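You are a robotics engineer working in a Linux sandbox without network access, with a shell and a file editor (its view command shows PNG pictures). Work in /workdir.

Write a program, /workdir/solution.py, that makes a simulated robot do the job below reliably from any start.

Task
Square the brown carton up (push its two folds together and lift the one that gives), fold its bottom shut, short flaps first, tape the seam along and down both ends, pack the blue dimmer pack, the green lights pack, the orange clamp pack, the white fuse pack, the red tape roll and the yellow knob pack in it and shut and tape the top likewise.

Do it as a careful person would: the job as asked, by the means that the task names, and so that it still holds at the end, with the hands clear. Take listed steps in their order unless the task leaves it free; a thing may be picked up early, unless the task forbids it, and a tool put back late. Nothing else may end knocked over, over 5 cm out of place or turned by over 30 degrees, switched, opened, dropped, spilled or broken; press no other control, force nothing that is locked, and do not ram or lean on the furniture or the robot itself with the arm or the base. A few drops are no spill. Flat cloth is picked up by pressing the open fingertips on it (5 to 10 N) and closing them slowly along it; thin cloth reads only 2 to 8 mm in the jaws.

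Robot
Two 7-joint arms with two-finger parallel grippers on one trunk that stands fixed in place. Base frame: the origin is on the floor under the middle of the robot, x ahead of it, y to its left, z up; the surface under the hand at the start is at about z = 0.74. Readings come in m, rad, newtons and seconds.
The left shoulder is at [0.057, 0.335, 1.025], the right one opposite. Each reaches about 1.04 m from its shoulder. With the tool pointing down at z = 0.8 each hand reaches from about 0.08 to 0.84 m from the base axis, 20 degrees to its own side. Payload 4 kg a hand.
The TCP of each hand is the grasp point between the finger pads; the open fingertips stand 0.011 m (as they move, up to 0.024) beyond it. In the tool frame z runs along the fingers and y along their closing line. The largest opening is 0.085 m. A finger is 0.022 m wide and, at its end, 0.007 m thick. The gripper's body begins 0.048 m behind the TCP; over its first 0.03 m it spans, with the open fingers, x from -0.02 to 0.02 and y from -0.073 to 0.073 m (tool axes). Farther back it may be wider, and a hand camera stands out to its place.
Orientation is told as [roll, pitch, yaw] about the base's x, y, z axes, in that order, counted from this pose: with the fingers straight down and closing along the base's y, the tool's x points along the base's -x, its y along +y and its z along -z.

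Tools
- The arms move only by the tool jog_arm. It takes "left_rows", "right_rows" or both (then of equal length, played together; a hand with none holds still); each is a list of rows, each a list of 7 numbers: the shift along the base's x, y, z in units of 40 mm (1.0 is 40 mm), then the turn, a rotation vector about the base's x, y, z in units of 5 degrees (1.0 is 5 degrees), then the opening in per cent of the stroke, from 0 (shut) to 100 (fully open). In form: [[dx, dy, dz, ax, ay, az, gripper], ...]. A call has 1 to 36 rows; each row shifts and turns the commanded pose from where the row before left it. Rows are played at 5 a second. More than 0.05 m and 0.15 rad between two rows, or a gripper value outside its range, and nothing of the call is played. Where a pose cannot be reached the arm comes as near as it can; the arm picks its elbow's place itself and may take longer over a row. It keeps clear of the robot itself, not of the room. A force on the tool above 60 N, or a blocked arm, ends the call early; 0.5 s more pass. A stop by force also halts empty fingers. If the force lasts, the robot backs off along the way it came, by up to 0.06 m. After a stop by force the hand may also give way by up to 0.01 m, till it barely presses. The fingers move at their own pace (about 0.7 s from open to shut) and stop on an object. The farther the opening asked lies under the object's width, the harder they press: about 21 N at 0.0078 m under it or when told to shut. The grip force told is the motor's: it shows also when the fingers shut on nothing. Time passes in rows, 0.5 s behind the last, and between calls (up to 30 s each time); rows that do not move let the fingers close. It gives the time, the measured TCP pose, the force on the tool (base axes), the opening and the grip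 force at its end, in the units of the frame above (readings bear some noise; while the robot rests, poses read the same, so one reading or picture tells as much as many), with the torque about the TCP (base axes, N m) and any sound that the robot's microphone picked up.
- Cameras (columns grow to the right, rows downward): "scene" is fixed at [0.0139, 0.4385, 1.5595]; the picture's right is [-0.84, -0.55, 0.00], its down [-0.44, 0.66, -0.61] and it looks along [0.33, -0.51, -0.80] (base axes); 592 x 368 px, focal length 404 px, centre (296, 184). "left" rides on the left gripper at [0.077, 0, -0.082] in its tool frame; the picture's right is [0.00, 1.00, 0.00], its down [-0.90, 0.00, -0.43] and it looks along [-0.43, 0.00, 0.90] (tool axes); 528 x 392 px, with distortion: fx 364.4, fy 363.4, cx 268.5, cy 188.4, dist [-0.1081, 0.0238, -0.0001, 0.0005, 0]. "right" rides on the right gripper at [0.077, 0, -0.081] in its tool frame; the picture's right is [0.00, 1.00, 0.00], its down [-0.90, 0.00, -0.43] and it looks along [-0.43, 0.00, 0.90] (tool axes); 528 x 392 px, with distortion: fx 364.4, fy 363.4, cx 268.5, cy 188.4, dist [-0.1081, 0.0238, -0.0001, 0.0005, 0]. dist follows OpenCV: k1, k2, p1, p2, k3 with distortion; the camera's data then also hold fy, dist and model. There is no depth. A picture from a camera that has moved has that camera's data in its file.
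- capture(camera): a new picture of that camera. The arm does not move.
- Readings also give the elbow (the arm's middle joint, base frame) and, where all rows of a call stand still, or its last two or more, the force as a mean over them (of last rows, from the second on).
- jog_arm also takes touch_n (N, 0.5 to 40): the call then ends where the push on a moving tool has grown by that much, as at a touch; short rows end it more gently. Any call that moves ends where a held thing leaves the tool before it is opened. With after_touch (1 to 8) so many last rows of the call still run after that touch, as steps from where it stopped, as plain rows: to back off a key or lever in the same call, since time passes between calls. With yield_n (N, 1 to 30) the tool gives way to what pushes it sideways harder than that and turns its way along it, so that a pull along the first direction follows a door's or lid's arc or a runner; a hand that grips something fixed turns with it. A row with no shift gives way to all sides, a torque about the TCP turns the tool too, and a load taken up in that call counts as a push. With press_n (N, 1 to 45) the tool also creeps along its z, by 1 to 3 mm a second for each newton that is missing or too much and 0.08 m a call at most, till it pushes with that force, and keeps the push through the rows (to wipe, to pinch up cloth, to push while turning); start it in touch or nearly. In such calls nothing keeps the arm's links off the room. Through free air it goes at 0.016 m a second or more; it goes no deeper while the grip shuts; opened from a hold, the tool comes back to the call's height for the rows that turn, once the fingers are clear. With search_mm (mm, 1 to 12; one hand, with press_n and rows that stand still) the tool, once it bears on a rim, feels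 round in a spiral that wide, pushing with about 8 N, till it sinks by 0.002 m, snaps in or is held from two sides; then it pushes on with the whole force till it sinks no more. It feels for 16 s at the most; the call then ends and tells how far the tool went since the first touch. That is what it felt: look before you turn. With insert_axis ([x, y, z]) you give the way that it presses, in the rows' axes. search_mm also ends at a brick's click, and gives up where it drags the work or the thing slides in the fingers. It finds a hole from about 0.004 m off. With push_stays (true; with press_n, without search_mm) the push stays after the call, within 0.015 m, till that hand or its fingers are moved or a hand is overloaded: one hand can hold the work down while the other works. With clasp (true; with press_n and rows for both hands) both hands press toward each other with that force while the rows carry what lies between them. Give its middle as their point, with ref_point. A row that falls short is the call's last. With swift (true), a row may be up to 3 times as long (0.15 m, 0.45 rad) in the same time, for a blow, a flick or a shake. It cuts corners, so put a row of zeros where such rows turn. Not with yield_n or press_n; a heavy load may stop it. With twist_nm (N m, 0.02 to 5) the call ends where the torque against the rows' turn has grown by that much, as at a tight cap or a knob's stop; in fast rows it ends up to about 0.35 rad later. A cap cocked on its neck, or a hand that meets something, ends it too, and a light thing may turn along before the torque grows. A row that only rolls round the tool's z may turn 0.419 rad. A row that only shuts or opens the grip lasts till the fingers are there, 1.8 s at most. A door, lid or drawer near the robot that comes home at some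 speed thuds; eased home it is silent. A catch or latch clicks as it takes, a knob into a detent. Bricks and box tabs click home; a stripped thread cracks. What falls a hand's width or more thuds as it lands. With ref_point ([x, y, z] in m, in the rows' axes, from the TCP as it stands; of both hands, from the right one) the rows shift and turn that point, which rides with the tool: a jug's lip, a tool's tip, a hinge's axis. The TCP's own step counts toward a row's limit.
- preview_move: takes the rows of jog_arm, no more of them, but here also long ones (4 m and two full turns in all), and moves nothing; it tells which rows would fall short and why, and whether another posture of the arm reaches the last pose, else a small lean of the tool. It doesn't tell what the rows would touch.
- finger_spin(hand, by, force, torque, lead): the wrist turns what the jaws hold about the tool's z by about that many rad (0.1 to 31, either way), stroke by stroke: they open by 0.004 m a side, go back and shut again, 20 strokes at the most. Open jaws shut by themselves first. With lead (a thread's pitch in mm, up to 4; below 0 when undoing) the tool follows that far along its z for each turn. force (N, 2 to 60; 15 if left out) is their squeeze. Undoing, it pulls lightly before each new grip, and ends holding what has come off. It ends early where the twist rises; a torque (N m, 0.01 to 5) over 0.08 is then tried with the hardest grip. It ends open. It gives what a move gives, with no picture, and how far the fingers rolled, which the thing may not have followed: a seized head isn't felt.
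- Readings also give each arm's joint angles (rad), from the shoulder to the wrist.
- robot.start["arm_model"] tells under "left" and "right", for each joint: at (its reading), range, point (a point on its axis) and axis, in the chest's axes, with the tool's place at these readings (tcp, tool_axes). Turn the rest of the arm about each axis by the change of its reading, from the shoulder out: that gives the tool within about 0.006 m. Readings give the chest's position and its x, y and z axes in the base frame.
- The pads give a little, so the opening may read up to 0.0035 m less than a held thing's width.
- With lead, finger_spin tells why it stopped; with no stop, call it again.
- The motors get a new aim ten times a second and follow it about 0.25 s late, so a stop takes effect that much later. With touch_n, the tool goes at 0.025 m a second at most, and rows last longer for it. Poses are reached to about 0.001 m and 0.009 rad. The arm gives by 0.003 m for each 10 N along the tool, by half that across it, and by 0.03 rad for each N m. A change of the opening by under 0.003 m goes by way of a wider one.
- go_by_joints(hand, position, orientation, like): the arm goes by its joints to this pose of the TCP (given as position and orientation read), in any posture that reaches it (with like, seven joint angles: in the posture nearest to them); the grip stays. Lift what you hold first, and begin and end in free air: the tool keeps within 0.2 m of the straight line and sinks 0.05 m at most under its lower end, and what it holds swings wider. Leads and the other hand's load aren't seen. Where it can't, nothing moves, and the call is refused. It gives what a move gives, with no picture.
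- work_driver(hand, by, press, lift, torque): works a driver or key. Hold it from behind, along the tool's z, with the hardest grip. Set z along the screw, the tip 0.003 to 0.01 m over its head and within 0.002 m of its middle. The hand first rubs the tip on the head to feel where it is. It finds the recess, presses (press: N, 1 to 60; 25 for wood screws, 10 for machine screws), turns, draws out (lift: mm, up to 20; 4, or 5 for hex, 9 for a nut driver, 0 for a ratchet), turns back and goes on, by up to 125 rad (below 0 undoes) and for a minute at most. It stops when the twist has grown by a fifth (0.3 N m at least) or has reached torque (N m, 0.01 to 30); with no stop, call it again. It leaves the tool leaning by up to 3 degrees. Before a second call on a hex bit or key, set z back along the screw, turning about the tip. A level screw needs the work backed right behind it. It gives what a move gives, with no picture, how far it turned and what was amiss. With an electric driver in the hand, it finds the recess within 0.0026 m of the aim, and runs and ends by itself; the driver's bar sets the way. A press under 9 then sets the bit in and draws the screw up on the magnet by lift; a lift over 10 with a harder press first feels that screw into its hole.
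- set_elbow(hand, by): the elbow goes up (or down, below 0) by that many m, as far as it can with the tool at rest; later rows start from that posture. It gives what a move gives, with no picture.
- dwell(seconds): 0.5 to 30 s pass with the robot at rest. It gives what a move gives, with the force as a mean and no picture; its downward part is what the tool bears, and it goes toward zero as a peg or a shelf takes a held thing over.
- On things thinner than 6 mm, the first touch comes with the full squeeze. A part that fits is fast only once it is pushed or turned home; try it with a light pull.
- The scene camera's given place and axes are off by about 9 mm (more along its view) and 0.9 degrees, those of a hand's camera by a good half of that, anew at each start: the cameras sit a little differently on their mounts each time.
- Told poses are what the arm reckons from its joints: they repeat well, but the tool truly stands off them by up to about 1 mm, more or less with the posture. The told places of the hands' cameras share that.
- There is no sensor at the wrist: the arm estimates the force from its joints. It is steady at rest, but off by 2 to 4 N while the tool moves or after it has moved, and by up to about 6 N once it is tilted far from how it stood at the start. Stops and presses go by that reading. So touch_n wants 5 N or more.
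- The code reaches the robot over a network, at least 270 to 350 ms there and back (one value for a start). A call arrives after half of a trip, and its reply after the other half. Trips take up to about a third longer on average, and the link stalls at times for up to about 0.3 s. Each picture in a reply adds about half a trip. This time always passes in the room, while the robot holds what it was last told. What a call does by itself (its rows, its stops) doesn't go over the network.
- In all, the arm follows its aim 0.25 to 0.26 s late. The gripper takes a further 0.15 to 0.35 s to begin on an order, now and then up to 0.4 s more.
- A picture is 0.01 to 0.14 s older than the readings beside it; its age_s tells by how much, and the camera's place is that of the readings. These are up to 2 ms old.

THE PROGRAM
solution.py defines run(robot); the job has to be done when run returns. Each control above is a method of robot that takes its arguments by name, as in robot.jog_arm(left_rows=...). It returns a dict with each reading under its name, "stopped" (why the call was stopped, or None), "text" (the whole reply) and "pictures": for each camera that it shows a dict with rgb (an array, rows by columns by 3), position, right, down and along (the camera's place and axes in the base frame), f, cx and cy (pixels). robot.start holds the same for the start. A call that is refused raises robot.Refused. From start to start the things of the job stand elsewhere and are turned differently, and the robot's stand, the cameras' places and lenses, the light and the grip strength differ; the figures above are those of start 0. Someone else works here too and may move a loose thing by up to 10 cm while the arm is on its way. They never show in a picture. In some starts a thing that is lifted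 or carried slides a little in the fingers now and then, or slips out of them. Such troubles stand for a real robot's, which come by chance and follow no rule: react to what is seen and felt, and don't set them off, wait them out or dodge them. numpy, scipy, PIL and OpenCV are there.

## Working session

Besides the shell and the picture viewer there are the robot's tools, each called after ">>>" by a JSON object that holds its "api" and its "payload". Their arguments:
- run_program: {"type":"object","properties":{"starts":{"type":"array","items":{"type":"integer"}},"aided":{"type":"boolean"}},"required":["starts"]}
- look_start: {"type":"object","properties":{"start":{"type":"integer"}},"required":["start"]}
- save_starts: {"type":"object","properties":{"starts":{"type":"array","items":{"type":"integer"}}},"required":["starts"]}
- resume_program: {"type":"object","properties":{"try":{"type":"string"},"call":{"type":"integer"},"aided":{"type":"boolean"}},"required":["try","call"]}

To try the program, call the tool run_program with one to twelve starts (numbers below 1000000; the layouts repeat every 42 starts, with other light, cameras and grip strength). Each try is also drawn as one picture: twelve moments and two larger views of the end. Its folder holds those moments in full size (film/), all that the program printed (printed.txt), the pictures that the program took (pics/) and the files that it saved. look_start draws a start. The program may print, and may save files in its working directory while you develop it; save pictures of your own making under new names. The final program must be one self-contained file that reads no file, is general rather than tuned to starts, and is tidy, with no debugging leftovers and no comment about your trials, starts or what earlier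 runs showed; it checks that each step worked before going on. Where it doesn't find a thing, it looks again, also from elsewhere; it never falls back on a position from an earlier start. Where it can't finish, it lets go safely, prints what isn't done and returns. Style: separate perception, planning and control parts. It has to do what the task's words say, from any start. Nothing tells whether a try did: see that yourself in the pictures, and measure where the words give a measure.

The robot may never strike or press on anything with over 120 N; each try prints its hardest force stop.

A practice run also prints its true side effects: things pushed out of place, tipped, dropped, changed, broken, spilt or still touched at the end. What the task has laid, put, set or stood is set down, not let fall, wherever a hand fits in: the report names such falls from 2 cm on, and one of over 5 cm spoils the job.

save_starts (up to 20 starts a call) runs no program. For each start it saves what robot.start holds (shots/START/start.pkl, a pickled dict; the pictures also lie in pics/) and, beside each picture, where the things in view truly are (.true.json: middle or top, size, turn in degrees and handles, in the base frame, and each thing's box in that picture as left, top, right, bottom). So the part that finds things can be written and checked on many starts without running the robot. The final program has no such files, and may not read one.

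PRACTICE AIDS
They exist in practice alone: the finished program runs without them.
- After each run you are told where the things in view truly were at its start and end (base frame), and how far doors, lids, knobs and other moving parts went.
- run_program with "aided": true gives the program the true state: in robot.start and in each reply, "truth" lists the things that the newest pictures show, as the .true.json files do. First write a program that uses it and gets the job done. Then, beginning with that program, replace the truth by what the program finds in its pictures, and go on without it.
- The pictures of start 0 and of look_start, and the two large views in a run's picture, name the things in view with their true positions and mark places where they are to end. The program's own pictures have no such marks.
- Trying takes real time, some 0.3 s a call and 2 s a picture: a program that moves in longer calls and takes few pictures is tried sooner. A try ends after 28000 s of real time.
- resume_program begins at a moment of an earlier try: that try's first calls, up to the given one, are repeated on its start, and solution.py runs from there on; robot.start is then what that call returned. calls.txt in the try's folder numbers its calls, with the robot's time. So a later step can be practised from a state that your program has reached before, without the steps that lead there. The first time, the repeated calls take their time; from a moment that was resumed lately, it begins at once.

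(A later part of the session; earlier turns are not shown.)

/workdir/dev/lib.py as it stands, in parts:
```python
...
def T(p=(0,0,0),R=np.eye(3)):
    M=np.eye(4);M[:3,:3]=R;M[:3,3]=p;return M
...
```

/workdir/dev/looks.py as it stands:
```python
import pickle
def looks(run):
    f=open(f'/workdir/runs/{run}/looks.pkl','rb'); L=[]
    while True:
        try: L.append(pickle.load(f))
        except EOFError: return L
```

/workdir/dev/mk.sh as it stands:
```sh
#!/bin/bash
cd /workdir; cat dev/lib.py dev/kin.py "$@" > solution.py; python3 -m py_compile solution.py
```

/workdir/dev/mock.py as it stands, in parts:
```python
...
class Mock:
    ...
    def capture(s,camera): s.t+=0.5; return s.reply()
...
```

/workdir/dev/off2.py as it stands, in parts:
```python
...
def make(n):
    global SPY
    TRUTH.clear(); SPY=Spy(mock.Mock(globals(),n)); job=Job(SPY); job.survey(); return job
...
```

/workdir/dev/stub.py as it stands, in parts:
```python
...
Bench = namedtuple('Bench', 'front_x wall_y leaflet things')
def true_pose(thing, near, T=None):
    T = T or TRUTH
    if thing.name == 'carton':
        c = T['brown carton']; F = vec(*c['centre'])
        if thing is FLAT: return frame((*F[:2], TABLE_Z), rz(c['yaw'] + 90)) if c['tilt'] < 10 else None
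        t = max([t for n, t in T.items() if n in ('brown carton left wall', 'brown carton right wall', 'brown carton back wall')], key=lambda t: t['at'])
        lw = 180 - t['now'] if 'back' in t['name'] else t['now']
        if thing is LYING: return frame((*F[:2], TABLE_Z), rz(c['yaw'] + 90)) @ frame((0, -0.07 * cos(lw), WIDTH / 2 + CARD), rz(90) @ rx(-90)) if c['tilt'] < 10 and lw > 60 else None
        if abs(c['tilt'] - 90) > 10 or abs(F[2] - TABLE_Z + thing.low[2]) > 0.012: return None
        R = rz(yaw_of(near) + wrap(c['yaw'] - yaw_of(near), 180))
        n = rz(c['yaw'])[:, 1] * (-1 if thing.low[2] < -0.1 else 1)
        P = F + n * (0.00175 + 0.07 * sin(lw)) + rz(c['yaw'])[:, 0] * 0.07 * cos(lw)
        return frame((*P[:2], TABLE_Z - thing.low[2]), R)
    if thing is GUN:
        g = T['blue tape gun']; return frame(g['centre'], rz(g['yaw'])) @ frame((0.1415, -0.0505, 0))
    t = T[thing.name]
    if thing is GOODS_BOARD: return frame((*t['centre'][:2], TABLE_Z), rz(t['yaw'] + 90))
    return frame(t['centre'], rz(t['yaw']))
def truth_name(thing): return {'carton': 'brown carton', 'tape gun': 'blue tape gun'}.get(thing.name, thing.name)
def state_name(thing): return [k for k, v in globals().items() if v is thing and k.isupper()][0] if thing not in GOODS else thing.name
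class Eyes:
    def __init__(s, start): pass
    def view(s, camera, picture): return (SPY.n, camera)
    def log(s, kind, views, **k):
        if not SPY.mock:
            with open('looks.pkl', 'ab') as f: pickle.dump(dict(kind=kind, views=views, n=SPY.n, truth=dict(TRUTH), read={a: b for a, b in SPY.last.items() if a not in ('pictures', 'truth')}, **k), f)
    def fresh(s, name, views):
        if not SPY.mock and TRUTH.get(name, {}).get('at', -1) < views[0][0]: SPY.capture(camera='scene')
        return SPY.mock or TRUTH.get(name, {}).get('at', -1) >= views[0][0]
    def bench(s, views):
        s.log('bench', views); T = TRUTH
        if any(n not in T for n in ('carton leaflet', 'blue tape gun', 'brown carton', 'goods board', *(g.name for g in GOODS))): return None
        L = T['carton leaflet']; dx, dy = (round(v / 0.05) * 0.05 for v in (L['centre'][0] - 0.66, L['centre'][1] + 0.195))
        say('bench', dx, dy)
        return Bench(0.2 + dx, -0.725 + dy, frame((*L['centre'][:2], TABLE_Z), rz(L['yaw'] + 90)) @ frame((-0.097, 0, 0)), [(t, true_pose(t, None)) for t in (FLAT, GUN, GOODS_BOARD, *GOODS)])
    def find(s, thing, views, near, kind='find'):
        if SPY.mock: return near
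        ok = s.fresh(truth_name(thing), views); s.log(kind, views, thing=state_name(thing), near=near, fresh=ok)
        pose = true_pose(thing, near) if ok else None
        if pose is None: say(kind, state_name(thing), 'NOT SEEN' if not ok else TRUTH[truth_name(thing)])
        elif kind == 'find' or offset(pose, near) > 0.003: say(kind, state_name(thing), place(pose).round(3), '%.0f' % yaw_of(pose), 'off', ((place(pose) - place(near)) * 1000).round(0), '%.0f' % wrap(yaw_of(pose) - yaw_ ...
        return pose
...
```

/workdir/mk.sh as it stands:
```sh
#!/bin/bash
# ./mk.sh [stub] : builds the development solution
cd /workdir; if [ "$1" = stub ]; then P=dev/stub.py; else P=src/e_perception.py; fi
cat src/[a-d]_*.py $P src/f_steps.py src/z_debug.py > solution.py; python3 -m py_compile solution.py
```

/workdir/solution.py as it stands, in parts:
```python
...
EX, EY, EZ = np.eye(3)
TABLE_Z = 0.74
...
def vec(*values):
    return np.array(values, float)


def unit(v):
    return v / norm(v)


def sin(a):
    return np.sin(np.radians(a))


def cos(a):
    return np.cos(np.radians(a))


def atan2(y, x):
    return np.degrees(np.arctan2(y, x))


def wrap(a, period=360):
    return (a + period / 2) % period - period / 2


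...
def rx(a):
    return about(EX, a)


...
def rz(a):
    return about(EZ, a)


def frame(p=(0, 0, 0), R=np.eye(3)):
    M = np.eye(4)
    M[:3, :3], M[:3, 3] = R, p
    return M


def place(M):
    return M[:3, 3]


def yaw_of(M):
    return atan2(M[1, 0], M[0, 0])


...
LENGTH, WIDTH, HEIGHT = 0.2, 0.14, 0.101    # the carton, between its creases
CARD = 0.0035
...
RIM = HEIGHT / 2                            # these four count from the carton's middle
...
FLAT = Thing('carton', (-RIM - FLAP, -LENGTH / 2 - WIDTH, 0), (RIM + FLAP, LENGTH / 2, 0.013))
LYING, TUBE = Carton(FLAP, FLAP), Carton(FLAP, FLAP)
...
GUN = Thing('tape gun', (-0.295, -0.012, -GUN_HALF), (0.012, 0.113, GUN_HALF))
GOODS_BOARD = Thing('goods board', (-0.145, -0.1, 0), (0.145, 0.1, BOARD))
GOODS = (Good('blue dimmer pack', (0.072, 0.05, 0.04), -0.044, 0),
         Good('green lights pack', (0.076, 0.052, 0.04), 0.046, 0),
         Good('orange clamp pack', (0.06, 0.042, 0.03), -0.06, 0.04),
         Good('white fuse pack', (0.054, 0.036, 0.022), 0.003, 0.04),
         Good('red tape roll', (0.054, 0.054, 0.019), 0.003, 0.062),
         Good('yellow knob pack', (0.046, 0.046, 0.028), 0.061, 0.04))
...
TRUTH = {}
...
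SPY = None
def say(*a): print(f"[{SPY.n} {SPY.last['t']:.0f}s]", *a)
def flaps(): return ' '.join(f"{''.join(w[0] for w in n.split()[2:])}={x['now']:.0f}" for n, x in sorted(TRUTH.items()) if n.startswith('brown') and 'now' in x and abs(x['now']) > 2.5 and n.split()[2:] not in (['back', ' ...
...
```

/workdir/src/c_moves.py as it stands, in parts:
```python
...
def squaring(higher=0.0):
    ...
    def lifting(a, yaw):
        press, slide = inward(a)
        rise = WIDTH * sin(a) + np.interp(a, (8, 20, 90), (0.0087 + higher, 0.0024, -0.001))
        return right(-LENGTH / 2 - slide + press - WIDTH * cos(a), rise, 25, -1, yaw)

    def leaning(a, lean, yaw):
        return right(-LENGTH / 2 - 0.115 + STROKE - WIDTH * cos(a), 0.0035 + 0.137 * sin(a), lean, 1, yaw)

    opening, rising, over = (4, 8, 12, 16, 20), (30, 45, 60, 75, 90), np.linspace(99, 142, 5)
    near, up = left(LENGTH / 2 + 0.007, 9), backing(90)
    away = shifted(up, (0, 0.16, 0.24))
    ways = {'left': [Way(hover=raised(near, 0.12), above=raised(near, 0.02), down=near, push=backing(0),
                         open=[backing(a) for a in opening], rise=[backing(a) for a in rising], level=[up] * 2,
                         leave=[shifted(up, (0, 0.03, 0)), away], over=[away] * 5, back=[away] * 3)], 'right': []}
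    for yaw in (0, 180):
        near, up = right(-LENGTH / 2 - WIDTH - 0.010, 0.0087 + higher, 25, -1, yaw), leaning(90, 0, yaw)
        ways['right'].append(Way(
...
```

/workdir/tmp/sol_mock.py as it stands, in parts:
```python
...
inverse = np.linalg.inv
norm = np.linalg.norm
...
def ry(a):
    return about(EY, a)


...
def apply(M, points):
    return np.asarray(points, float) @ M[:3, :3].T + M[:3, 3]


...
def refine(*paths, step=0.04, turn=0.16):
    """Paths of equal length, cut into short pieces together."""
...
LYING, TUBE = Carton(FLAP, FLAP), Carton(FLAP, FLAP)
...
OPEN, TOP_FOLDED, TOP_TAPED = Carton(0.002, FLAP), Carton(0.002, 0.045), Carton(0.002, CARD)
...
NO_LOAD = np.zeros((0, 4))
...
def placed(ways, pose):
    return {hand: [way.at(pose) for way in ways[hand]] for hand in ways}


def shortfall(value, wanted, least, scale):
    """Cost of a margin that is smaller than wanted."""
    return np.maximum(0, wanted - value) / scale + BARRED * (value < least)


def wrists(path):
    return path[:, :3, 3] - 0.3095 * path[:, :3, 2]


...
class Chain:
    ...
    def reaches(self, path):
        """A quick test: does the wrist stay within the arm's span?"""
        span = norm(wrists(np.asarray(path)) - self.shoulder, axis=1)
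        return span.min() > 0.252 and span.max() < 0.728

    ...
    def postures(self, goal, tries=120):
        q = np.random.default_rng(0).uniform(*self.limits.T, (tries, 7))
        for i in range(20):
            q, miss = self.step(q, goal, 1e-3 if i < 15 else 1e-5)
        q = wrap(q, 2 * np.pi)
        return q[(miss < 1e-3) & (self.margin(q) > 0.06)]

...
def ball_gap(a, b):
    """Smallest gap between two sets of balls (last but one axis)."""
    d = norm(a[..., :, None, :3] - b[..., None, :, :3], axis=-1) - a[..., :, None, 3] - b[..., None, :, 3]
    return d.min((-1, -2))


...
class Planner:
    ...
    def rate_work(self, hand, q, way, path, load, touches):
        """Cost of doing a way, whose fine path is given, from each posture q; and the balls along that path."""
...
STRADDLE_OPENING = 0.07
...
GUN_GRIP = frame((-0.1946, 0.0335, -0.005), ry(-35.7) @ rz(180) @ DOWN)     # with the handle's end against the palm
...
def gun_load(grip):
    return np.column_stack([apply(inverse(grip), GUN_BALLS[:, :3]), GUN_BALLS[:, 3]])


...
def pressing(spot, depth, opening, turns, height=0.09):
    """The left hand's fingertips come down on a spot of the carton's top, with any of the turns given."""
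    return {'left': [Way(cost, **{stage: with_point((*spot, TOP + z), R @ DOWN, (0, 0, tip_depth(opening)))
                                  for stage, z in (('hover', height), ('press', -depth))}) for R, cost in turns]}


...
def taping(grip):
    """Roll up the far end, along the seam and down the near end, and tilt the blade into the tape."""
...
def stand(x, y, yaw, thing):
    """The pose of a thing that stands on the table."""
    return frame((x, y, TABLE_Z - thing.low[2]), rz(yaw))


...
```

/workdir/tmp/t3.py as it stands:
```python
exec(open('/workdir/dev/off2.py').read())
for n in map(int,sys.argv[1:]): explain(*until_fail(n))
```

```bash
cd /workdir && python3 - <<'E'
s=open('dev/stub.py').read()
a=s.index("    if thing.name == 'carton':"); b=s.index("    if thing is GUN:")
s=s[:a]+'''    if thing.name == 'carton':
        parts = {n[13:]: t for n, t in T.items() if n.startswith('brown carton') and n.endswith('flap')}
        if not parts: c = T['brown carton']; return frame((*c['centre'][:2], TABLE_Z), rz(c['yaw'] + 90))
        newest = max(t['at'] for t in parts.values()); parts = {n: t for n, t in parts.items() if t['at'] >= newest - (2 if thing is not FLAT or near is not None else 99)}
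        lw = shear_of(T); P, Y = [], []
        for n, t in parts.items():
            wall, end = n.split()[:2]; a, p = vec(*t['axis']), vec(*t['pivot']); e = 1 if end == 'top' else -1
            if thing in (FLAT, LYING):
                if p[2] > 0.76 and thing is FLAT: return None
                if thing is LYING and wall in ('left', 'right'): continue
                y = a * e * (1 if wall in ('back', 'left') else -1); yaw = atan2(y[1], y[0]) - 90
                ly = {'front': 0, 'back': -0.14 * cos(lw), 'left': 0.0305, 'right': -0.17}[wall]
                P.append(p - rz(yaw) @ vec(e * (RIM - CARD * (wall in ('left', 'right'))), ly, 0)); Y.append(yaw)
            else:
                if abs(a[2]) > 0.1: return None
                inward = np.cross(a, EZ * np.sign(p[2] - TABLE_Z + thing.low[2])); long = wall in ('front', 'back')
                along = a * 0; s = cos(lw) * 0.07
                P.append(p + unit(inward) * (0.0718 * sin(lw) if long else 0.1018))
                if long: Y.append(yaw_of(near) + wrap(atan2(a[1], a[0]) - yaw_of(near), 180))
        if not Y: return None
        p, yaw = np.mean(P, 0), np.mean(Y)
        if thing is FLAT: return frame((*p[:2], TABLE_Z), rz(yaw))
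        if thing is LYING: return frame((*p[:2], TABLE_Z), rz(yaw)) @ frame((0, -0.07 * cos(lw), WIDTH / 2 + CARD), rz(90) @ rx(-90)) if lw > 60 else None
        pv = {n.split()[0]: vec(*t['pivot']) for n, t in parts.items()}
        for a, b in (('left', 'right'), ('front', 'back')):
            if a in pv and b in pv: p = (pv[a] + pv[b]) / 2
        return frame((*p[:2], TABLE_Z - thing.low[2]), rz(yaw))
'''+s[b:]
s=s.replace("def true_pose(","""def shear_of(T):
    W = [t for n, t in T.items() if n in ('brown carton left wall', 'brown carton right wall', 'brown carton back wall')]
    if not W: return 2
    t = max(W, key=lambda t: t['at']); return 180 - t['now'] if 'back' in t['name'] else t['now']
def true_pose(""")
a=s.index("    def fresh("); b=s.index("    def find(")
s=s[:a]+'''    def fresh(s, name, views):
        def seen(): return max([t['at'] for n, t in TRUTH.items() if n.startswith(name) and (n.endswith('flap') or name != 'brown carton')], default=-1) >= views[0][0]
        if not SPY.mock and not seen(): SPY.capture(camera='scene')
        return SPY.mock or seen()
    def bench(s, views):
        s.log('bench', views); T = TRUTH
        if 'blue tape gun' not in T and not SPY.mock: say('no gun')
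        if any(n not in T for n in ('goods board', *(g.name for g in GOODS))): return None
        c = (T['carton leaflet']['centre'][:2] - vec(0.66, -0.195)) if 'carton leaflet' in T else vec(*T['goods board']['centre'][:2]) - (0.39, 0.14)
        dx, dy = np.round(c / 0.05) * 0.05
        L = T.get('carton leaflet', dict(centre=(0.66 + dx, -0.195 + dy), yaw=-90))
        T.setdefault('blue tape gun', dict(centre=(0.41 + dx, -0.525 + dy, 0.769), yaw=0, at=-1))
        say('bench', dx, dy)
        return Bench(0.2 + dx, -0.725 + dy, frame((*L['centre'][:2], TABLE_Z), rz(L['yaw'] + 90)) @ frame((-0.097, 0, 0)), [(t, true_pose(t, None)) for t in (FLAT, GUN, GOODS_BOARD, *GOODS)])
'''+s[b:]
s=s.replace("'NOT SEEN' if not ok else TRUTH[truth_name(thing)])","'NOT SEEN' if not ok else ('WRONG STATE', TRUTH[truth_name(thing)]))")
s=s.replace("flaps() if thing.name == 'carton' else '')","flaps() if thing.name == 'carton' else '')")
open('dev/stub.py','w').write(s)
s=open('src/c_moves.py').read()
s=s.replace("np.linspace(99, 142, 5)","np.linspace(99, 137, 5)")
open('src/c_moves.py','w').write(s)
E
./mk.sh stub && python3 - <<'E'
import sys; sys.path.insert(0,'dev')
from looks import looks
exec(open('solution.py').read())
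for r in (0,19,22,26):
  for d in looks(f'047_start{r}')[:9]:
    if d.get('thing') in ('FLAT','LYING','TUBE'):
        p=true_pose(globals()[d['thing']],d['near'],d['truth']); print(r,d['thing'],None if p is None else (place(p).round(4),round(yaw_of(p),1)),place(d['near']).round(3),shear_of(d['truth']))
E
```

```text
0 FLAT (array([ 0.3794, -0.0838,  0.74  ]), np.float64(15.1)) [ 0.379 -0.084  0.74 ] 2.0
0 FLAT (array([ 0.3794, -0.0838,  0.74  ]), np.float64(15.1)) [ 0.379 -0.084  0.74 ] 2.0
0 FLAT (array([ 0.3545, -0.0946,  0.74  ]), np.float64(3.4)) [ 0.35  -0.095  0.74 ] 2.0
0 FLAT (array([ 0.3546, -0.0945,  0.74  ]), np.float64(3.4)) [ 0.354 -0.094  0.74 ] 2.0
0 LYING (array([ 0.366 , -0.2178,  0.8135]), np.float64(94.6)) [ 0.362 -0.204  0.814] 85.6
0 LYING (array([ 0.366 , -0.2178,  0.8135]), np.float64(94.6)) [ 0.365 -0.218  0.814] 85.6
0 TUBE (array([ 0.3215, -0.12  ,  0.8605]), np.float64(84.9)) [ 0.32 -0.12  0.86] 89.4
0 TUBE (array([ 0.3215, -0.12  ,  0.8605]), np.float64(84.9)) [ 0.178 -0.107  0.86 ] 89.4
19 FLAT (array([ 0.37  , -0.1252,  0.74  ]), np.float64(0.0)) [ 0.37  -0.125  0.74 ] 2.0
19 FLAT (array([ 0.37  , -0.1252,  0.74  ]), np.float64(0.0)) [ 0.37  -0.125  0.74 ] 2.0
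19 FLAT (array([ 0.37  , -0.1252,  0.74  ]), np.float64(0.0)) [ 0.37  -0.125  0.74 ] 2.0
19 FLAT (array([ 0.37  , -0.1252,  0.74  ]), np.float64(0.0)) [ 0.37  -0.125  0.74 ] 2.0
22 FLAT (array([ 0.3485, -0.2764,  0.74  ]), np.float64(9.7)) [ 0.349 -0.276  0.74 ] 2.0
22 FLAT (array([ 0.3485, -0.2764,  0.74  ]), np.float64(9.7)) [ 0.349 -0.276  0.74 ] 2.0
22 FLAT (array([ 0.3476, -0.2693,  0.74  ]), np.float64(4.0)) [ 0.35  -0.265  0.74 ] 2.0
22 FLAT (array([ 0.3477, -0.2693,  0.74  ]), np.float64(4.0)) [ 0.348 -0.269  0.74 ] 2.0
22 LYING (array([ 0.3573, -0.3977,  0.8135]), np.float64(92.9)) [ 0.356 -0.379  0.814] 86.9
22 LYING (array([ 0.3573, -0.3977,  0.8135]), np.float64(92.9)) [ 0.357 -0.398  0.814] 86.9
22 TUBE (array([ 0.3195, -0.2705,  0.8605]), np.float64(84.9)) [ 0.32 -0.27  0.86] 90.0
22 TUBE (array([ 0.3195, -0.2705,  0.8605]), np.float64(84.9)) [ 0.177 -0.258  0.86 ] 90.0
26 FLAT (array([ 0.4796, -0.0706,  0.74  ]), np.float64(20.4)) [ 0.479 -0.07   0.74 ] 2.0
26 FLAT (array([ 0.4796, -0.0706,  0.74  ]), np.float64(20.4)) [ 0.479 -0.07   0.74 ] 2.0
26 FLAT (array([ 0.4504, -0.0678,  0.74  ]), np.float64(4.6)) [ 0.45  -0.065  0.74 ] 2.0
26 FLAT (array([ 0.4502, -0.0678,  0.74  ]), np.float64(4.6)) [ 0.45  -0.068  0.74 ] 2.0
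26 LYING (array([ 0.464 , -0.1883,  0.8135]), np.float64(95.1)) [ 0.46  -0.178  0.814] 85.7
26 LYING (array([ 0.464 , -0.1883,  0.8135]), np.float64(95.1)) [ 0.463 -0.188  0.814] 85.7
```

```bash
cd /workdir && for n in $(seq 0 41); do echo -n "$n: "; grep -h "bench\|spot station\|FAILED" tmp/dry/$n.txt | sed 's/^\[[^]]*\] *//; s/spot station [0-9.]*s//; s/0\. //g; s/  */ /g' | cut -c1-60 | tr '\n' '|'; echo; done
```

```text
0: bench 0.0 0.05| [ 0.4 -0.07] 50 0.6 [1.3 ]| [ 0.34 -0.095] 70 0.0 [0.2 0.2 ]|
1: bench 0.05 -0.1| [ 0.45 -0.145] 25 1.0 [0.3 0.2 ]| [ 0.43 -0.22] 45 0.0 [0.4 0.2 ]|
2: bench 0.1 -0.05|bench 0.1 -0.05| [ 0.46 -0.17] 25 0.0 [0.4 0.2 ]| [ 0.48 -0.195] 30 0.0 [0.2 0.2 ]|
3: bench 0.1 -0.15000000000000002|bench 0.1 -0.15000000000000002| [ 0.44 -0.245] 30 0.9 [1.2 0.2 0.5 0.3 ]| [ 0.46 -0.27] 30 0.0 [0.2 0.2 0.5 0.3 ]|
4: bench 0.05 0.0| [ 0.45 -0.095] 30 0.7 [0.1 0.2 ]| [ 0.41 -0.145] 55 0.0 [0.4 ]|FAILED (Trouble('the arms find no way to do it'), ['<lambda>|
5: bench 0.0 -0.05| [ 0.4 -0.195] 50 0.1 [1.4 0.2 ]| [ 0.36 -0.17] 65 0.2 [0.2 ]|FAILED (Trouble('the arms find no way to do it'), ['<lambda>|
6: bench 0.1 0.0|bench 0.1 0.0| [ 0.46 -0.12] 30 0.0 [0.1 0.2 ]| [ 0.46 -0.145] 40 0.0 [0.2 ]|
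7: bench 0.0 -0.1| [ 0.42 -0.145] 45 0.8 [0.5 ]| [ 0.38 -0.22] 55 0.0 [0.2 0.2 ]|
8: bench 0.05 0.0| [ 0.43 -0.07] 35 0.0 [0.1 ]| [ 0.43 -0.07] 45 0.0 [0.1 ]|
9: bench 0.05 0.0| [ 0.45 -0.095] 30 0.8 [0.1 0.2 ]| [ 0.41 -0.145] 55 0.0 [0.6 ]|
10: bench 0.0 -0.05| [ 0.38 -0.17] 55 0.3 [1.4 0.2 ]| [ 0.34 -0.17] 65 0.2 [0.2 0.1 ]|FAILED (Trouble('the arms find no way to do it'), ['<lambda>|
11: bench 0.0 -0.1| [ 0.38 -0.22] 50 0.4 [1.1 0.8 ]| [ 0.38 -0.22] 55 0.3 [0.2 0.2 ]|FAILED (Trouble('the arms find no way to do it'), ['<lambda>|
12: bench 0.15000000000000002 0.0|bench 0.15000000000000002 0.0| [ 0.47 -0.12] 25 1.0 [0.1 0.2 ]| [ 0.49 -0.145] 25 0.3 [ 0.2 ]|
13: bench 0.0 0.0| [ 0.38 -0.145] 60 0.2 [2.2 ]| [ 0.36 -0.145] 65 0.0 [0.2 ]|FAILED (Trouble('the arms find no way to do it'), ['<lambda>|
14: bench 0.0 -0.05| [ 0.38 -0.17] 55 0.2 [1.4 0.2 ]| [ 0.34 -0.17] 65 0.2 [0.2 0.1 ]|FAILED (Trouble('the arms find no way to do it'), ['<lambda>|
15: bench 0.1 -0.05|bench 0.1 -0.05| [ 0.46 -0.17] 25 0.0 [0.3 0.2 ]| [ 0.48 -0.195] 30 0.0 [0.2 0.2 ]|
16: bench 0.0 -0.05| [ 0.38 -0.17] 55 0.2 [1.4 0.2 ]| [ 0.34 -0.17] 65 0.2 [0.2 0.1 ]|FAILED (Trouble('the arms find no way to do it'), ['<lambda>|
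17: bench 0.0 -0.1| [ 0.38 -0.195] 55 1.1 [1.4 0.2 ]| [ 0.36 -0.22] 60 0.2 [0.8 0.2 ]|
18: bench 0.05 0.0| [ 0.45 -0.095] 30 0.7 [0.1 0.2 ]| [ 0.41 -0.145] 55 0.0 [0.6 ]|
19: bench 0.0 0.0| [ 0.4 -0.095] 50 1.1 [1. 0.]| [ 0.36 -0.145] 65 0.0 [0.2 ]|
20: bench 0.1 -0.1|bench 0.1 -0.1| [ 0.46 -0.22] 30 0.0 [0.7 0.2 0.2 0.1 ]| [ 0.46 -0.22] 35 0.0 [0.2 0.2 0.2 ]|
21: bench 0.0 -0.05| [ 0.38 -0.195] 55 0.0 [1.8 0.2 ]| [ 0.34 -0.17] 65 0.3 [0.2 0.1 ]|FAILED (Trouble('the arms find no way to do it'), ['<lambda>|
22: bench 0.0 -0.15000000000000002| [ 0.42 -0.245] 35 0.9 [1.7 0.2 0.5 ]| [ 0.4 -0.245] 45 1.0 [0.4 0.5 ]|
23: bench 0.05 0.0| [ 0.45 -0.095] 30 0.7 [0.1 0.2 ]| [ 0.41 -0.145] 55 0.0 [0.4 ]|
24: bench 0.0 -0.1| [ 0.38 -0.22] 50 0.3 [1.1 0.7 ]| [ 0.38 -0.22] 55 0.3 [0.2 0.2 ]|
25: bench 0.0 0.0| [ 0.38 -0.145] 60 0.5 [2.3 ]| [ 0.36 -0.145] 65 0.5 [0.2 ]|FAILED (Trouble('the arms find no way to do it'), ['<lambda>|
26: bench 0.1 0.05|bench 0.1 0.05| [ 0.46 -0.095] 30 0.0 [0.1 0.2 ]| [ 0.46 -0.07] 35 0.0 [0.]|
27: bench 0.05 -0.1| [ 0.41 -0.17] 45 0.0 [0.7 ]| [ 0.41 -0.17] 50 0.0 [0.2 ]|
28: bench 0.0 -0.1| [ 0.38 -0.22] 50 0.1 [1. 0.7 ]| [ 0.38 -0.22] 55 0.1 [0.2 0.2 ]|FAILED (Trouble('the arms find no way to do it'), ['<lambda>|
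29: bench 0.1 -0.05|bench 0.1 -0.05| [ 0.46 -0.17] 25 0.0 [0.4 0.2 ]| [ 0.48 -0.195] 30 0.0 [0.2 0.2 ]|
30: bench 0.0 0.0| [ 0.38 -0.145] 60 0.0 [2.2 ]| [ 0.36 -0.145] 65 0.0 [0.2 ]|
31: bench 0.0 0.05| [ 0.4 -0.045] 40 1.0 [0.8 ]|FAILED (Trouble('there is no room on the table that the arms|
32: bench 0.0 -0.05| [ 0.4 -0.17] 50 0.2 [1.4 0.2 ]| [ 0.34 -0.17] 65 0.2 [0.2 0.1 ]|FAILED (Trouble('the arms find no way to do it'), ['<lambda>|
33: bench 0.05 -0.1| [ 0.43 -0.245] 35 0.0 [0.9 0.2 0.5 0.3 ]| [ 0.41 -0.245] 45 0.0 [0.2 0.7 ]|
34: bench 0.05 -0.1| [ 0.43 -0.22] 35 0.3 [1.2 0.2 0.2 ]| [ 0.43 -0.22] 45 0.2 [0.4 0.2 ]|
35: bench 0.30000000000000004 -0.05|bench 0.30000000000000004 -0.05|FAILED (Trouble('there is no room on the table that the arms|
36: bench 0.05 0.0| [ 0.45 -0.12] 30 0.4 [0.2 0.2 ]| [ 0.41 -0.145] 55 0.0 [0.5 ]|
37: bench 0.05 -0.15000000000000002| [ 0.45 -0.245] 30 0.7 [0.9 0.2 0.5 0.3 ]| [ 0.45 -0.245] 35 0.8 [0.2 0.2 0.2 ]|
38: bench 0.0 -0.15000000000000002| [ 0.4 -0.245] 40 1.1 [2.1 0.2 0.9 ]| [ 0.38 -0.27] 45 0.3 [0.4 1.5 ]|FAILED (Trouble('the arms find no way to do it'), ['<lambda>|
39: bench 0.0 -0.05| [ 0.38 -0.17] 55 1.0 [1.4 0.2 ]| [ 0.4 -0.22] 50 0.6 [1.8 0.2 ]|FAILED (Trouble('the arms find no way to do it'), ['<lambda>|
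40: bench 0.05 0.0| [ 0.45 -0.095] 30 0.7 [0.1 0.2 ]| [ 0.41 -0.145] 55 0.0 [0.4 ]|
41: bench 0.05 0.0| [ 0.45 -0.095] 30 0.7 [0.1 0.2 ]| [ 0.41 -0.145] 55 0.0 [0.4 ]|
```

```bash
cd /workdir && (python3 tmp/t3.py 4 13 > tmp/o1.txt 2>&1 & python3 tmp/t3.py 11 38 > tmp/o2.txt 2>&1; wait); cut -c1-200 tmp/o1.txt tmp/o2.txt
```

```text
4 tape its top the arms find no way to do it
   left span 0.60-0.62 cost 0.0 arm 0.111 hand 0.097@(3, 8) own 0.228 margin 0.46@(0, 5) jump 0.07 miss 0.003 n 48/12
       [('1.5', 'lead -0.004', 'work -0.004'), ('1.5', 'lead -0.004', 'work -0.004'), ('1.5', 'lead -0.004', 'work -0.004')]
   left span 0.61-0.63 cost 0.0 arm 0.111 hand 0.096@(3, 8) own 0.220 margin 0.39@(0, 5) jump 0.06 miss 0.003 n 36/12
       [('1.8', 'lead -0.034', 'work -0.034'), ('1.9', 'lead -0.034', 'work -0.034'), ('2.0', 'lead -0.034', 'work -0.034')]
   left span 0.57-0.59 cost 0.0 arm 0.114 hand 0.097@(3, 8) own 0.246 margin 0.39@(0, 0) jump 0.07 miss 0.003 n 49/12
       [('1.7', 'lead 0.029', 'work 0.029'), ('1.8', 'lead 0.029', 'work 0.029'), ('1.8', 'lead 0.029', 'work 0.029')]
   left span 0.55-0.57 cost 0.0 arm 0.116 hand 0.096@(3, 8) own 0.249 margin 0.51@(0, 0) jump 0.06 miss 0.003 n 34/12
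       [('2.0', 'lead 0.022', 'work 0.022'), ('2.1', 'lead 0.022', 'work 0.022'), ('2.1', 'lead 0.022', 'work 0.022')]
   right span 0.62-0.70 cost 0.0 arm 0.106 hand 0.019@(7, 10) own 0.217 margin 0.34@(4, 5) jump 0.20 miss 0.009 n 28/16
       [('104.7', 'lead 0.397', 'work 0.406'), ('104.8', 'lead 0.101', 'work 0.406'), ('105.9', 'lead 0.397', 'work 0.406')]
13 tape its top the arms find no way to do it
   left span 0.63-0.65 cost 0.0 arm 0.109 hand 0.097@(3, 8) own 0.212 margin 0.28@(2, 6) jump 0.07 miss 0.003 n 36/12
       [('1.5', 'lead 0.157', 'work 0.157'), ('1.6', 'lead 0.157', 'work 0.157'), ('1.6', 'lead 0.157', 'work 0.157')]
   left span 0.66-0.68 cost 0.0 arm 0.112 hand 0.096@(2, 8) own 0.215 margin 0.34@(0, 5) jump 0.09 miss 0.002 n 36/12
       [('1.9', 'lead 0.136', 'work 0.128'), ('1.9', 'lead 0.136', 'work 0.128'), ('1.9', 'lead 0.136', 'work 0.128')]
   left span 0.60-0.62 cost 0.0 arm 0.119 hand 0.097@(2, 8) own 0.255 margin 0.68@(0, 5) jump 0.09 miss 0.002 n 32/12
       [('1.8', 'lead 0.150', 'work 0.150'), ('1.8', 'lead 0.150', 'work 0.150'), ('1.8', 'lead 0.150', 'work 0.150')]
   left span 0.62-0.63 cost 0.0 arm 0.110 hand 0.096@(3, 8) own 0.212 margin 0.32@(0, 5) jump 0.06 miss 0.003 n 26/12
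       [('2.1', 'lead 0.119', 'work 0.100'), ('2.1', 'lead 0.120', 'work 0.100'), ('2.1', 'lead 0.120', 'work 0.100')]
   right span 0.60-0.66 cost 0.0 arm 0.112 hand 0.019@(7, 10) own 0.206 margin 0.25@(11, 5) jump 0.12 miss 0.005 n 21/16
       [('2.5', 'lead 0.204', 'work 0.349'), ('2.5', 'lead 0.115', 'work 0.349'), ('2.5', 'lead 0.276', 'work 0.349')]
11 tape its top the arms find no way to do it
   left span 0.71-0.73 cost 0.2 arm 0.105 hand 0.097@(2, 9) own 0.201 margin 0.22@(0, 5) jump 0.15 miss 0.004 n 49/12
   left span 0.74-0.76 no posture
   left span 0.68-0.70 cost 0.0 arm 0.110 hand 0.097@(2, 9) own 0.232 margin 0.48@(0, 5) jump 0.09 miss 0.003 n 53/12
       [('1.8', 'lead 0.127', 'work 0.120'), ('1.9', 'lead 0.127', 'work 0.126'), ('1.9', 'lead 0.127', 'work 0.126')]
   left span 0.69-0.70 cost 0.0 arm 0.108 hand 0.096@(3, 8) own 0.223 margin 0.27@(2, 2) jump 0.08 miss 0.003 n 40/12
       [('2.2', 'lead 0.082', 'work 0.072'), ('2.2', 'lead 0.082', 'work 0.072'), ('2.2', 'lead 0.082', 'work 0.072')]
   right span 0.58-0.63 cost 0.0 arm 0.106 hand 0.019@(7, 10) own 0.208 margin 0.28@(11, 5) jump 0.10 miss 0.005 n 39/16
       [('1.8', 'lead 0.331', 'work 0.331'), ('1.8', 'lead 0.331', 'work 0.331'), ('1.8', 'lead 0.331', 'work 0.331')]
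38 tape its top the arms find no way to do it
   left span 0.74-0.76 no posture
   left span 0.76-0.78 no posture
   left span 0.70-0.72 cost 0.0 arm 0.106 hand 0.097@(2, 9) own 0.221 margin 0.30@(2, 2) jump 0.12 miss 0.005 n 70/12
       [('1.8', 'lead 0.114', 'work 0.114'), ('1.8', 'lead 0.114', 'work 0.114'), ('1.8', 'lead 0.114', 'work 0.114')]
   left span 0.71-0.72 cost 0.0 arm 0.104 hand 0.091@(2, 3) own 0.219 margin 0.32@(2, 2) jump 0.10 miss 0.005 n 60/12
       [('2.1', 'lead 0.078', 'work 0.060'), ('2.1', 'lead 0.078', 'work 0.060'), ('2.1', 'lead 0.078', 'work 0.060')]
   right span 0.56-0.62 cost 0.0 arm 0.098 hand 0.019@(7, 10) own 0.203 margin 0.29@(11, 5) jump 0.10 miss 0.004 n 40/16
       [('1.4', 'lead 0.531', 'work 0.531'), ('1.7', 'lead 0.531', 'work 0.531'), ('1.7', 'lead 0.531', 'work 0.531')]
```

```bash
cd /workdir && cat > tmp/t4.py <<'E'
exec(open('/workdir/dev/off2.py').read())
job=make(19); pl=job.planner; job.room.blocks={k:v for k,v in job.room.blocks.items() if k in('leaflet',)}
def best(h,way,path,load):
    q=pl.chains[h].postures(path[0])
    if not pl.chains[h].reaches(path) or not len(q): return np.array([100.]),np.zeros((1,len(path),1,4))+5
    c,b=pl.rate_work(h,q,way,path,load,('carton',)); i=np.argsort(c)[:8]; return c[i],b[i]
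for x,y,yaw in ((0.36,-0.145,65),(0.38,-0.22,55),(0.38,-0.27,45),(0.41,-0.145,55),(0.38,-0.145,60)):
  for thing in (OPEN,TUBE):
    box=stand(x,y,yaw,thing); gun,=placed(taping(GUN_GRIP),box)['right']; path,=refine(gun.path); c,B=best('right',gun,path,gun_load(GUN_GRIP))
    print(x,y,yaw,thing is OPEN,'gun',c[:3].round(1), 'wrist',apply(inverse(box),wrists(path[[0,5,-1]])).round(2).tolist())
    for sy,lean in itertools.product((0,-25,-50),(15,25,40)):
        w,=placed(pressing((-0.04,0),0.007,STRADDLE_OPENING,[(rz(sy)@ry(-lean),0)],0.07),box)['left']; p=np.array([w['hover'][0]]+[w['press'][0]]*(len(path)-1))
        a,A=best('left',w,p,NO_LOAD); g=ball_gap(A[:,None],B).min(2); tot=a[:,None]+c+shortfall(g,0.045,0.008,0.025); i,j=np.unravel_index(tot.argmin(),tot.shape)
        d=norm(A[i][:,:,None,:3]-B[j][:,None,:,:3],axis=-1)-A[i][:,:,None,3]-B[j][:,None,:,3]
        print('   ',sy,lean,'%.1f left %.1f gap %.3f'%(tot[i,j],a[i],g[i,j]),tuple(map(int,np.unravel_index(d.argmin(),d.shape))))
E
python3 tmp/t4.py
```

```text
[7 11s] bench 0.0 0.0Traceback (most recent call last):
  File "/workdir/tmp/t4.py", line 10, in <module>
    print(x,y,yaw,thing is OPEN,'gun',c[:3].round(1), 'wrist',apply(inverse(box),wrists(path[[0,5,-1]])).round(2).tolist())
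                                                                                        ~~~~^^^^^^^^^^
TypeError: list indices must be integers or slices, not list
```

```bash
cd /workdir && sed -i 's/path,=refine(gun.path);/path=np.array(refine(gun.path)[0]);/' tmp/t4.py && python3 tmp/t4.py
```

```text
[7 11s] bench 0.0 0.0
0.36 -0.145 65 True gun [0.1 0.1 0.2] wrist [[0.02, -0.25, 0.49], [0.14, -0.25, 0.39], [0.04, -0.25, 0.44]]
    0 15 1.8 left 0.0 gap 0.010 (4, 9, 3)
    0 25 103.7 left 0.0 gap -0.037 (4, 9, 3)
    0 40 100.1 left 100.0 gap 2.669 (4, 0, 9)
    -25 15 1.3 left 0.0 gap 0.023 (15, 19, 21)
    -25 25 102.5 left 0.0 gap -0.008 (4, 9, 2)
    -25 40 104.7 left 0.0 gap -0.063 (4, 9, 1)
    -50 15 1.5 left 0.0 gap 0.010 (15, 19, 21)
    -50 25 1.4 left 0.0 gap 0.013 (15, 19, 21)
    -50 40 102.1 left 0.0 gap 0.003 (4, 9, 1)
0.36 -0.145 65 False gun [3.6 3.6 3.7] wrist [[0.02, -0.25, 0.49], [0.14, -0.25, 0.39], [0.04, -0.25, 0.44]]
    0 15 105.7 left 0.0 gap 0.003 (4, 15, 3)
    0 25 108.4 left 1.5 gap -0.026 (4, 10, 3)
    0 40 103.6 left 100.0 gap 2.636 (4, 0, 9)
    -25 15 5.2 left 0.0 gap 0.016 (4, 15, 3)
    -25 25 105.9 left 0.0 gap -0.003 (4, 15, 2)
    -25 40 107.6 left 0.0 gap -0.043 (4, 10, 2)
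    -50 15 5.0 left 0.0 gap 0.010 (15, 19, 21)
    -50 25 4.9 left 0.0 gap 0.013 (15, 19, 21)
    -50 40 5.0 left 0.0 gap 0.009 (4, 9, 1)
0.38 -0.22 55 True gun [100. 100. 100.] wrist [[0.02, -0.25, 0.49], [0.14, -0.25, 0.39], [0.04, -0.25, 0.44]]
    0 15 200.0 left 100.0 gap 2.741 (4, 0, 9)
    0 25 200.0 left 100.0 gap 2.741 (4, 0, 9)
    0 40 200.0 left 100.0 gap 2.741 (4, 0, 9)
    -25 15 101.1 left 0.0 gap 0.018 (4, 9, 3)
    -25 25 202.6 left 0.0 gap -0.021 (4, 10, 2)
    -25 40 204.1 left 0.0 gap -0.058 (4, 10, 2)
    -50 15 101.4 left 0.0 gap 0.010 (15, 19, 21)
    -50 25 101.3 left 0.0 gap 0.013 (15, 19, 21)
    -50 40 202.2 left 0.0 gap -0.011 (4, 10, 1)
0.38 -0.22 55 False gun [100. 100. 100.] wrist [[0.02, -0.25, 0.49], [0.14, -0.25, 0.39], [0.04, -0.25, 0.44]]
    0 15 200.0 left 100.0 gap 2.708 (4, 0, 9)
    0 25 200.0 left 100.0 gap 2.708 (4, 0, 9)
    0 40 200.0 left 100.0 gap 2.708 (4, 0, 9)
    -25 15 101.5 left 0.0 gap 0.008 (4, 15, 2)
    -25 25 202.2 left 0.0 gap -0.009 (6, 15, 2)
    -25 40 200.0 left 100.0 gap 2.708 (4, 0, 9)
    -50 15 101.4 left 0.0 gap 0.010 (15, 19, 21)
    -50 25 101.3 left 0.0 gap 0.013 (15, 19, 21)
    -50 40 201.7 left 0.0 gap 0.003 (4, 10, 1)
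0.38 -0.27 45 True gun [100. 100. 100.] wrist [[0.02, -0.25, 0.49], [0.14, -0.25, 0.39], [0.04, -0.25, 0.44]]
    0 15 200.0 left 100.0 gap 2.812 (4, 0, 9)
    0 25 200.0 left 100.0 gap 2.812 (4, 0, 9)
    0 40 200.0 left 100.0 gap 2.812 (4, 0, 9)
    -25 15 100.9 left 0.0 gap 0.023 (15, 19, 21)
    -25 25 202.5 left 0.0 gap -0.017 (6, 15, 2)
    -25 40 204.2 left 0.0 gap -0.061 (4, 10, 1)
    -50 15 101.4 left 0.0 gap 0.010 (15, 19, 21)
    -50 25 101.3 left 0.0 gap 0.013 (15, 19, 21)
    -50 40 202.2 left 0.1 gap -0.007 (4, 9, 0)
0.38 -0.27 45 False gun [100. 100. 100.] wrist [[0.02, -0.25, 0.49], [0.14, -0.25, 0.39], [0.04, -0.25, 0.44]]
    0 15 200.0 left 100.0 gap 2.780 (4, 0, 9)
    0 25 200.0 left 100.0 gap 2.780 (4, 0, 9)
    0 40 200.0 left 100.0 gap 2.780 (4, 0, 9)
    -25 15 200.0 left 100.0 gap 2.780 (4, 0, 9)
    -25 25 200.0 left 100.0 gap 2.780 (4, 0, 9)
    -25 40 200.0 left 100.0 gap 2.780 (4, 0, 9)
    -50 15 101.4 left 0.0 gap 0.010 (15, 19, 21)
    -50 25 101.3 left 0.0 gap 0.013 (15, 19, 21)
    -50 40 201.6 left 0.0 gap 0.006 (4, 10, 1)
0.41 -0.145 55 True gun [0.4 0.4 0.5] wrist [[0.02, -0.25, 0.49], [0.14, -0.25, 0.39], [0.04, -0.25, 0.44]]
    0 15 1.5 left 0.0 gap 0.026 (4, 9, 4)
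    0 25 103.5 left 0.0 gap -0.023 (4, 9, 3)
    0 40 100.4 left 100.0 gap 2.674 (4, 0, 9)
    -25 15 1.3 left 0.0 gap 0.023 (15, 19, 21)
    -25 25 1.7 left 0.0 gap 0.020 (4, 9, 2)
    -25 40 103.8 left 0.0 gap -0.039 (4, 9, 2)
    -50 15 1.8 left 0.0 gap 0.010 (15, 19, 21)
    -50 25 1.7 left 0.0 gap 0.013 (15, 19, 21)
    -50 40 1.6 left 0.0 gap 0.016 (15, 19, 21)
0.41 -0.145 55 False gun [3.1 3.2 3.3] wrist [[0.02, -0.25, 0.49], [0.14, -0.25, 0.39], [0.04, -0.25, 0.44]]
    0 15 4.6 left 0.0 gap 0.015 (4, 15, 3)
    0 25 106.3 left 0.6 gap -0.012 (4, 10, 3)
    0 40 103.1 left 100.0 gap 2.641 (4, 0, 9)
    -25 15 4.3 left 0.0 gap 0.023 (15, 19, 21)
    -25 25 4.5 left 0.0 gap 0.018 (4, 10, 3)
    -25 40 106.0 left 0.0 gap -0.019 (4, 10, 2)
    -50 15 4.4 left 0.0 gap 0.010 (15, 19, 21)
    -50 25 4.3 left 0.0 gap 0.013 (15, 19, 21)
    -50 40 4.2 left 0.0 gap 0.016 (15, 19, 21)
0.38 -0.145 60 True gun [0.2 0.2 0.2] wrist [[0.02, -0.25, 0.49], [0.14, -0.25, 0.39], [0.04, -0.25, 0.44]]
    0 15 1.5 left 0.0 gap 0.021 (4, 9, 3)
    0 25 103.5 left 0.0 gap -0.028 (4, 9, 3)
    0 40 100.2 left 100.0 gap 2.673 (4, 0, 9)
    -25 15 1.2 left 0.0 gap 0.023 (15, 19, 21)
    -25 25 102.1 left 0.0 gap 0.002 (4, 9, 2)
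    -25 40 104.1 left 0.0 gap -0.049 (4, 9, 1)
    -50 15 1.6 left 0.0 gap 0.010 (15, 19, 21)
    -50 25 1.5 left 0.0 gap 0.013 (15, 19, 21)
    -50 40 1.5 left 0.0 gap 0.016 (15, 19, 21)
0.38 -0.145 60 False gun [3.2 3.3 3.3] wrist [[0.02, -0.25, 0.49], [0.14, -0.25, 0.39], [0.04, -0.25, 0.44]]
    0 15 5.0 left 0.0 gap 0.009 (4, 15, 3)
    0 25 107.0 left 1.0 gap -0.018 (4, 10, 3)
    0 40 103.2 left 100.0 gap 2.640 (4, 0, 9)
    -25 15 4.4 left 0.0 gap 0.021 (4, 15, 3)
    -25 25 5.0 left 0.0 gap 0.009 (4, 15, 2)
    -25 40 106.5 left 0.0 gap -0.031 (4, 10, 2)
    -50 15 4.6 left 0.0 gap 0.010 (15, 19, 21)
    -50 25 4.5 left 0.0 gap 0.013 (15, 19, 21)
    -50 40 4.4 left 0.0 gap 0.016 (15, 19, 21)
```

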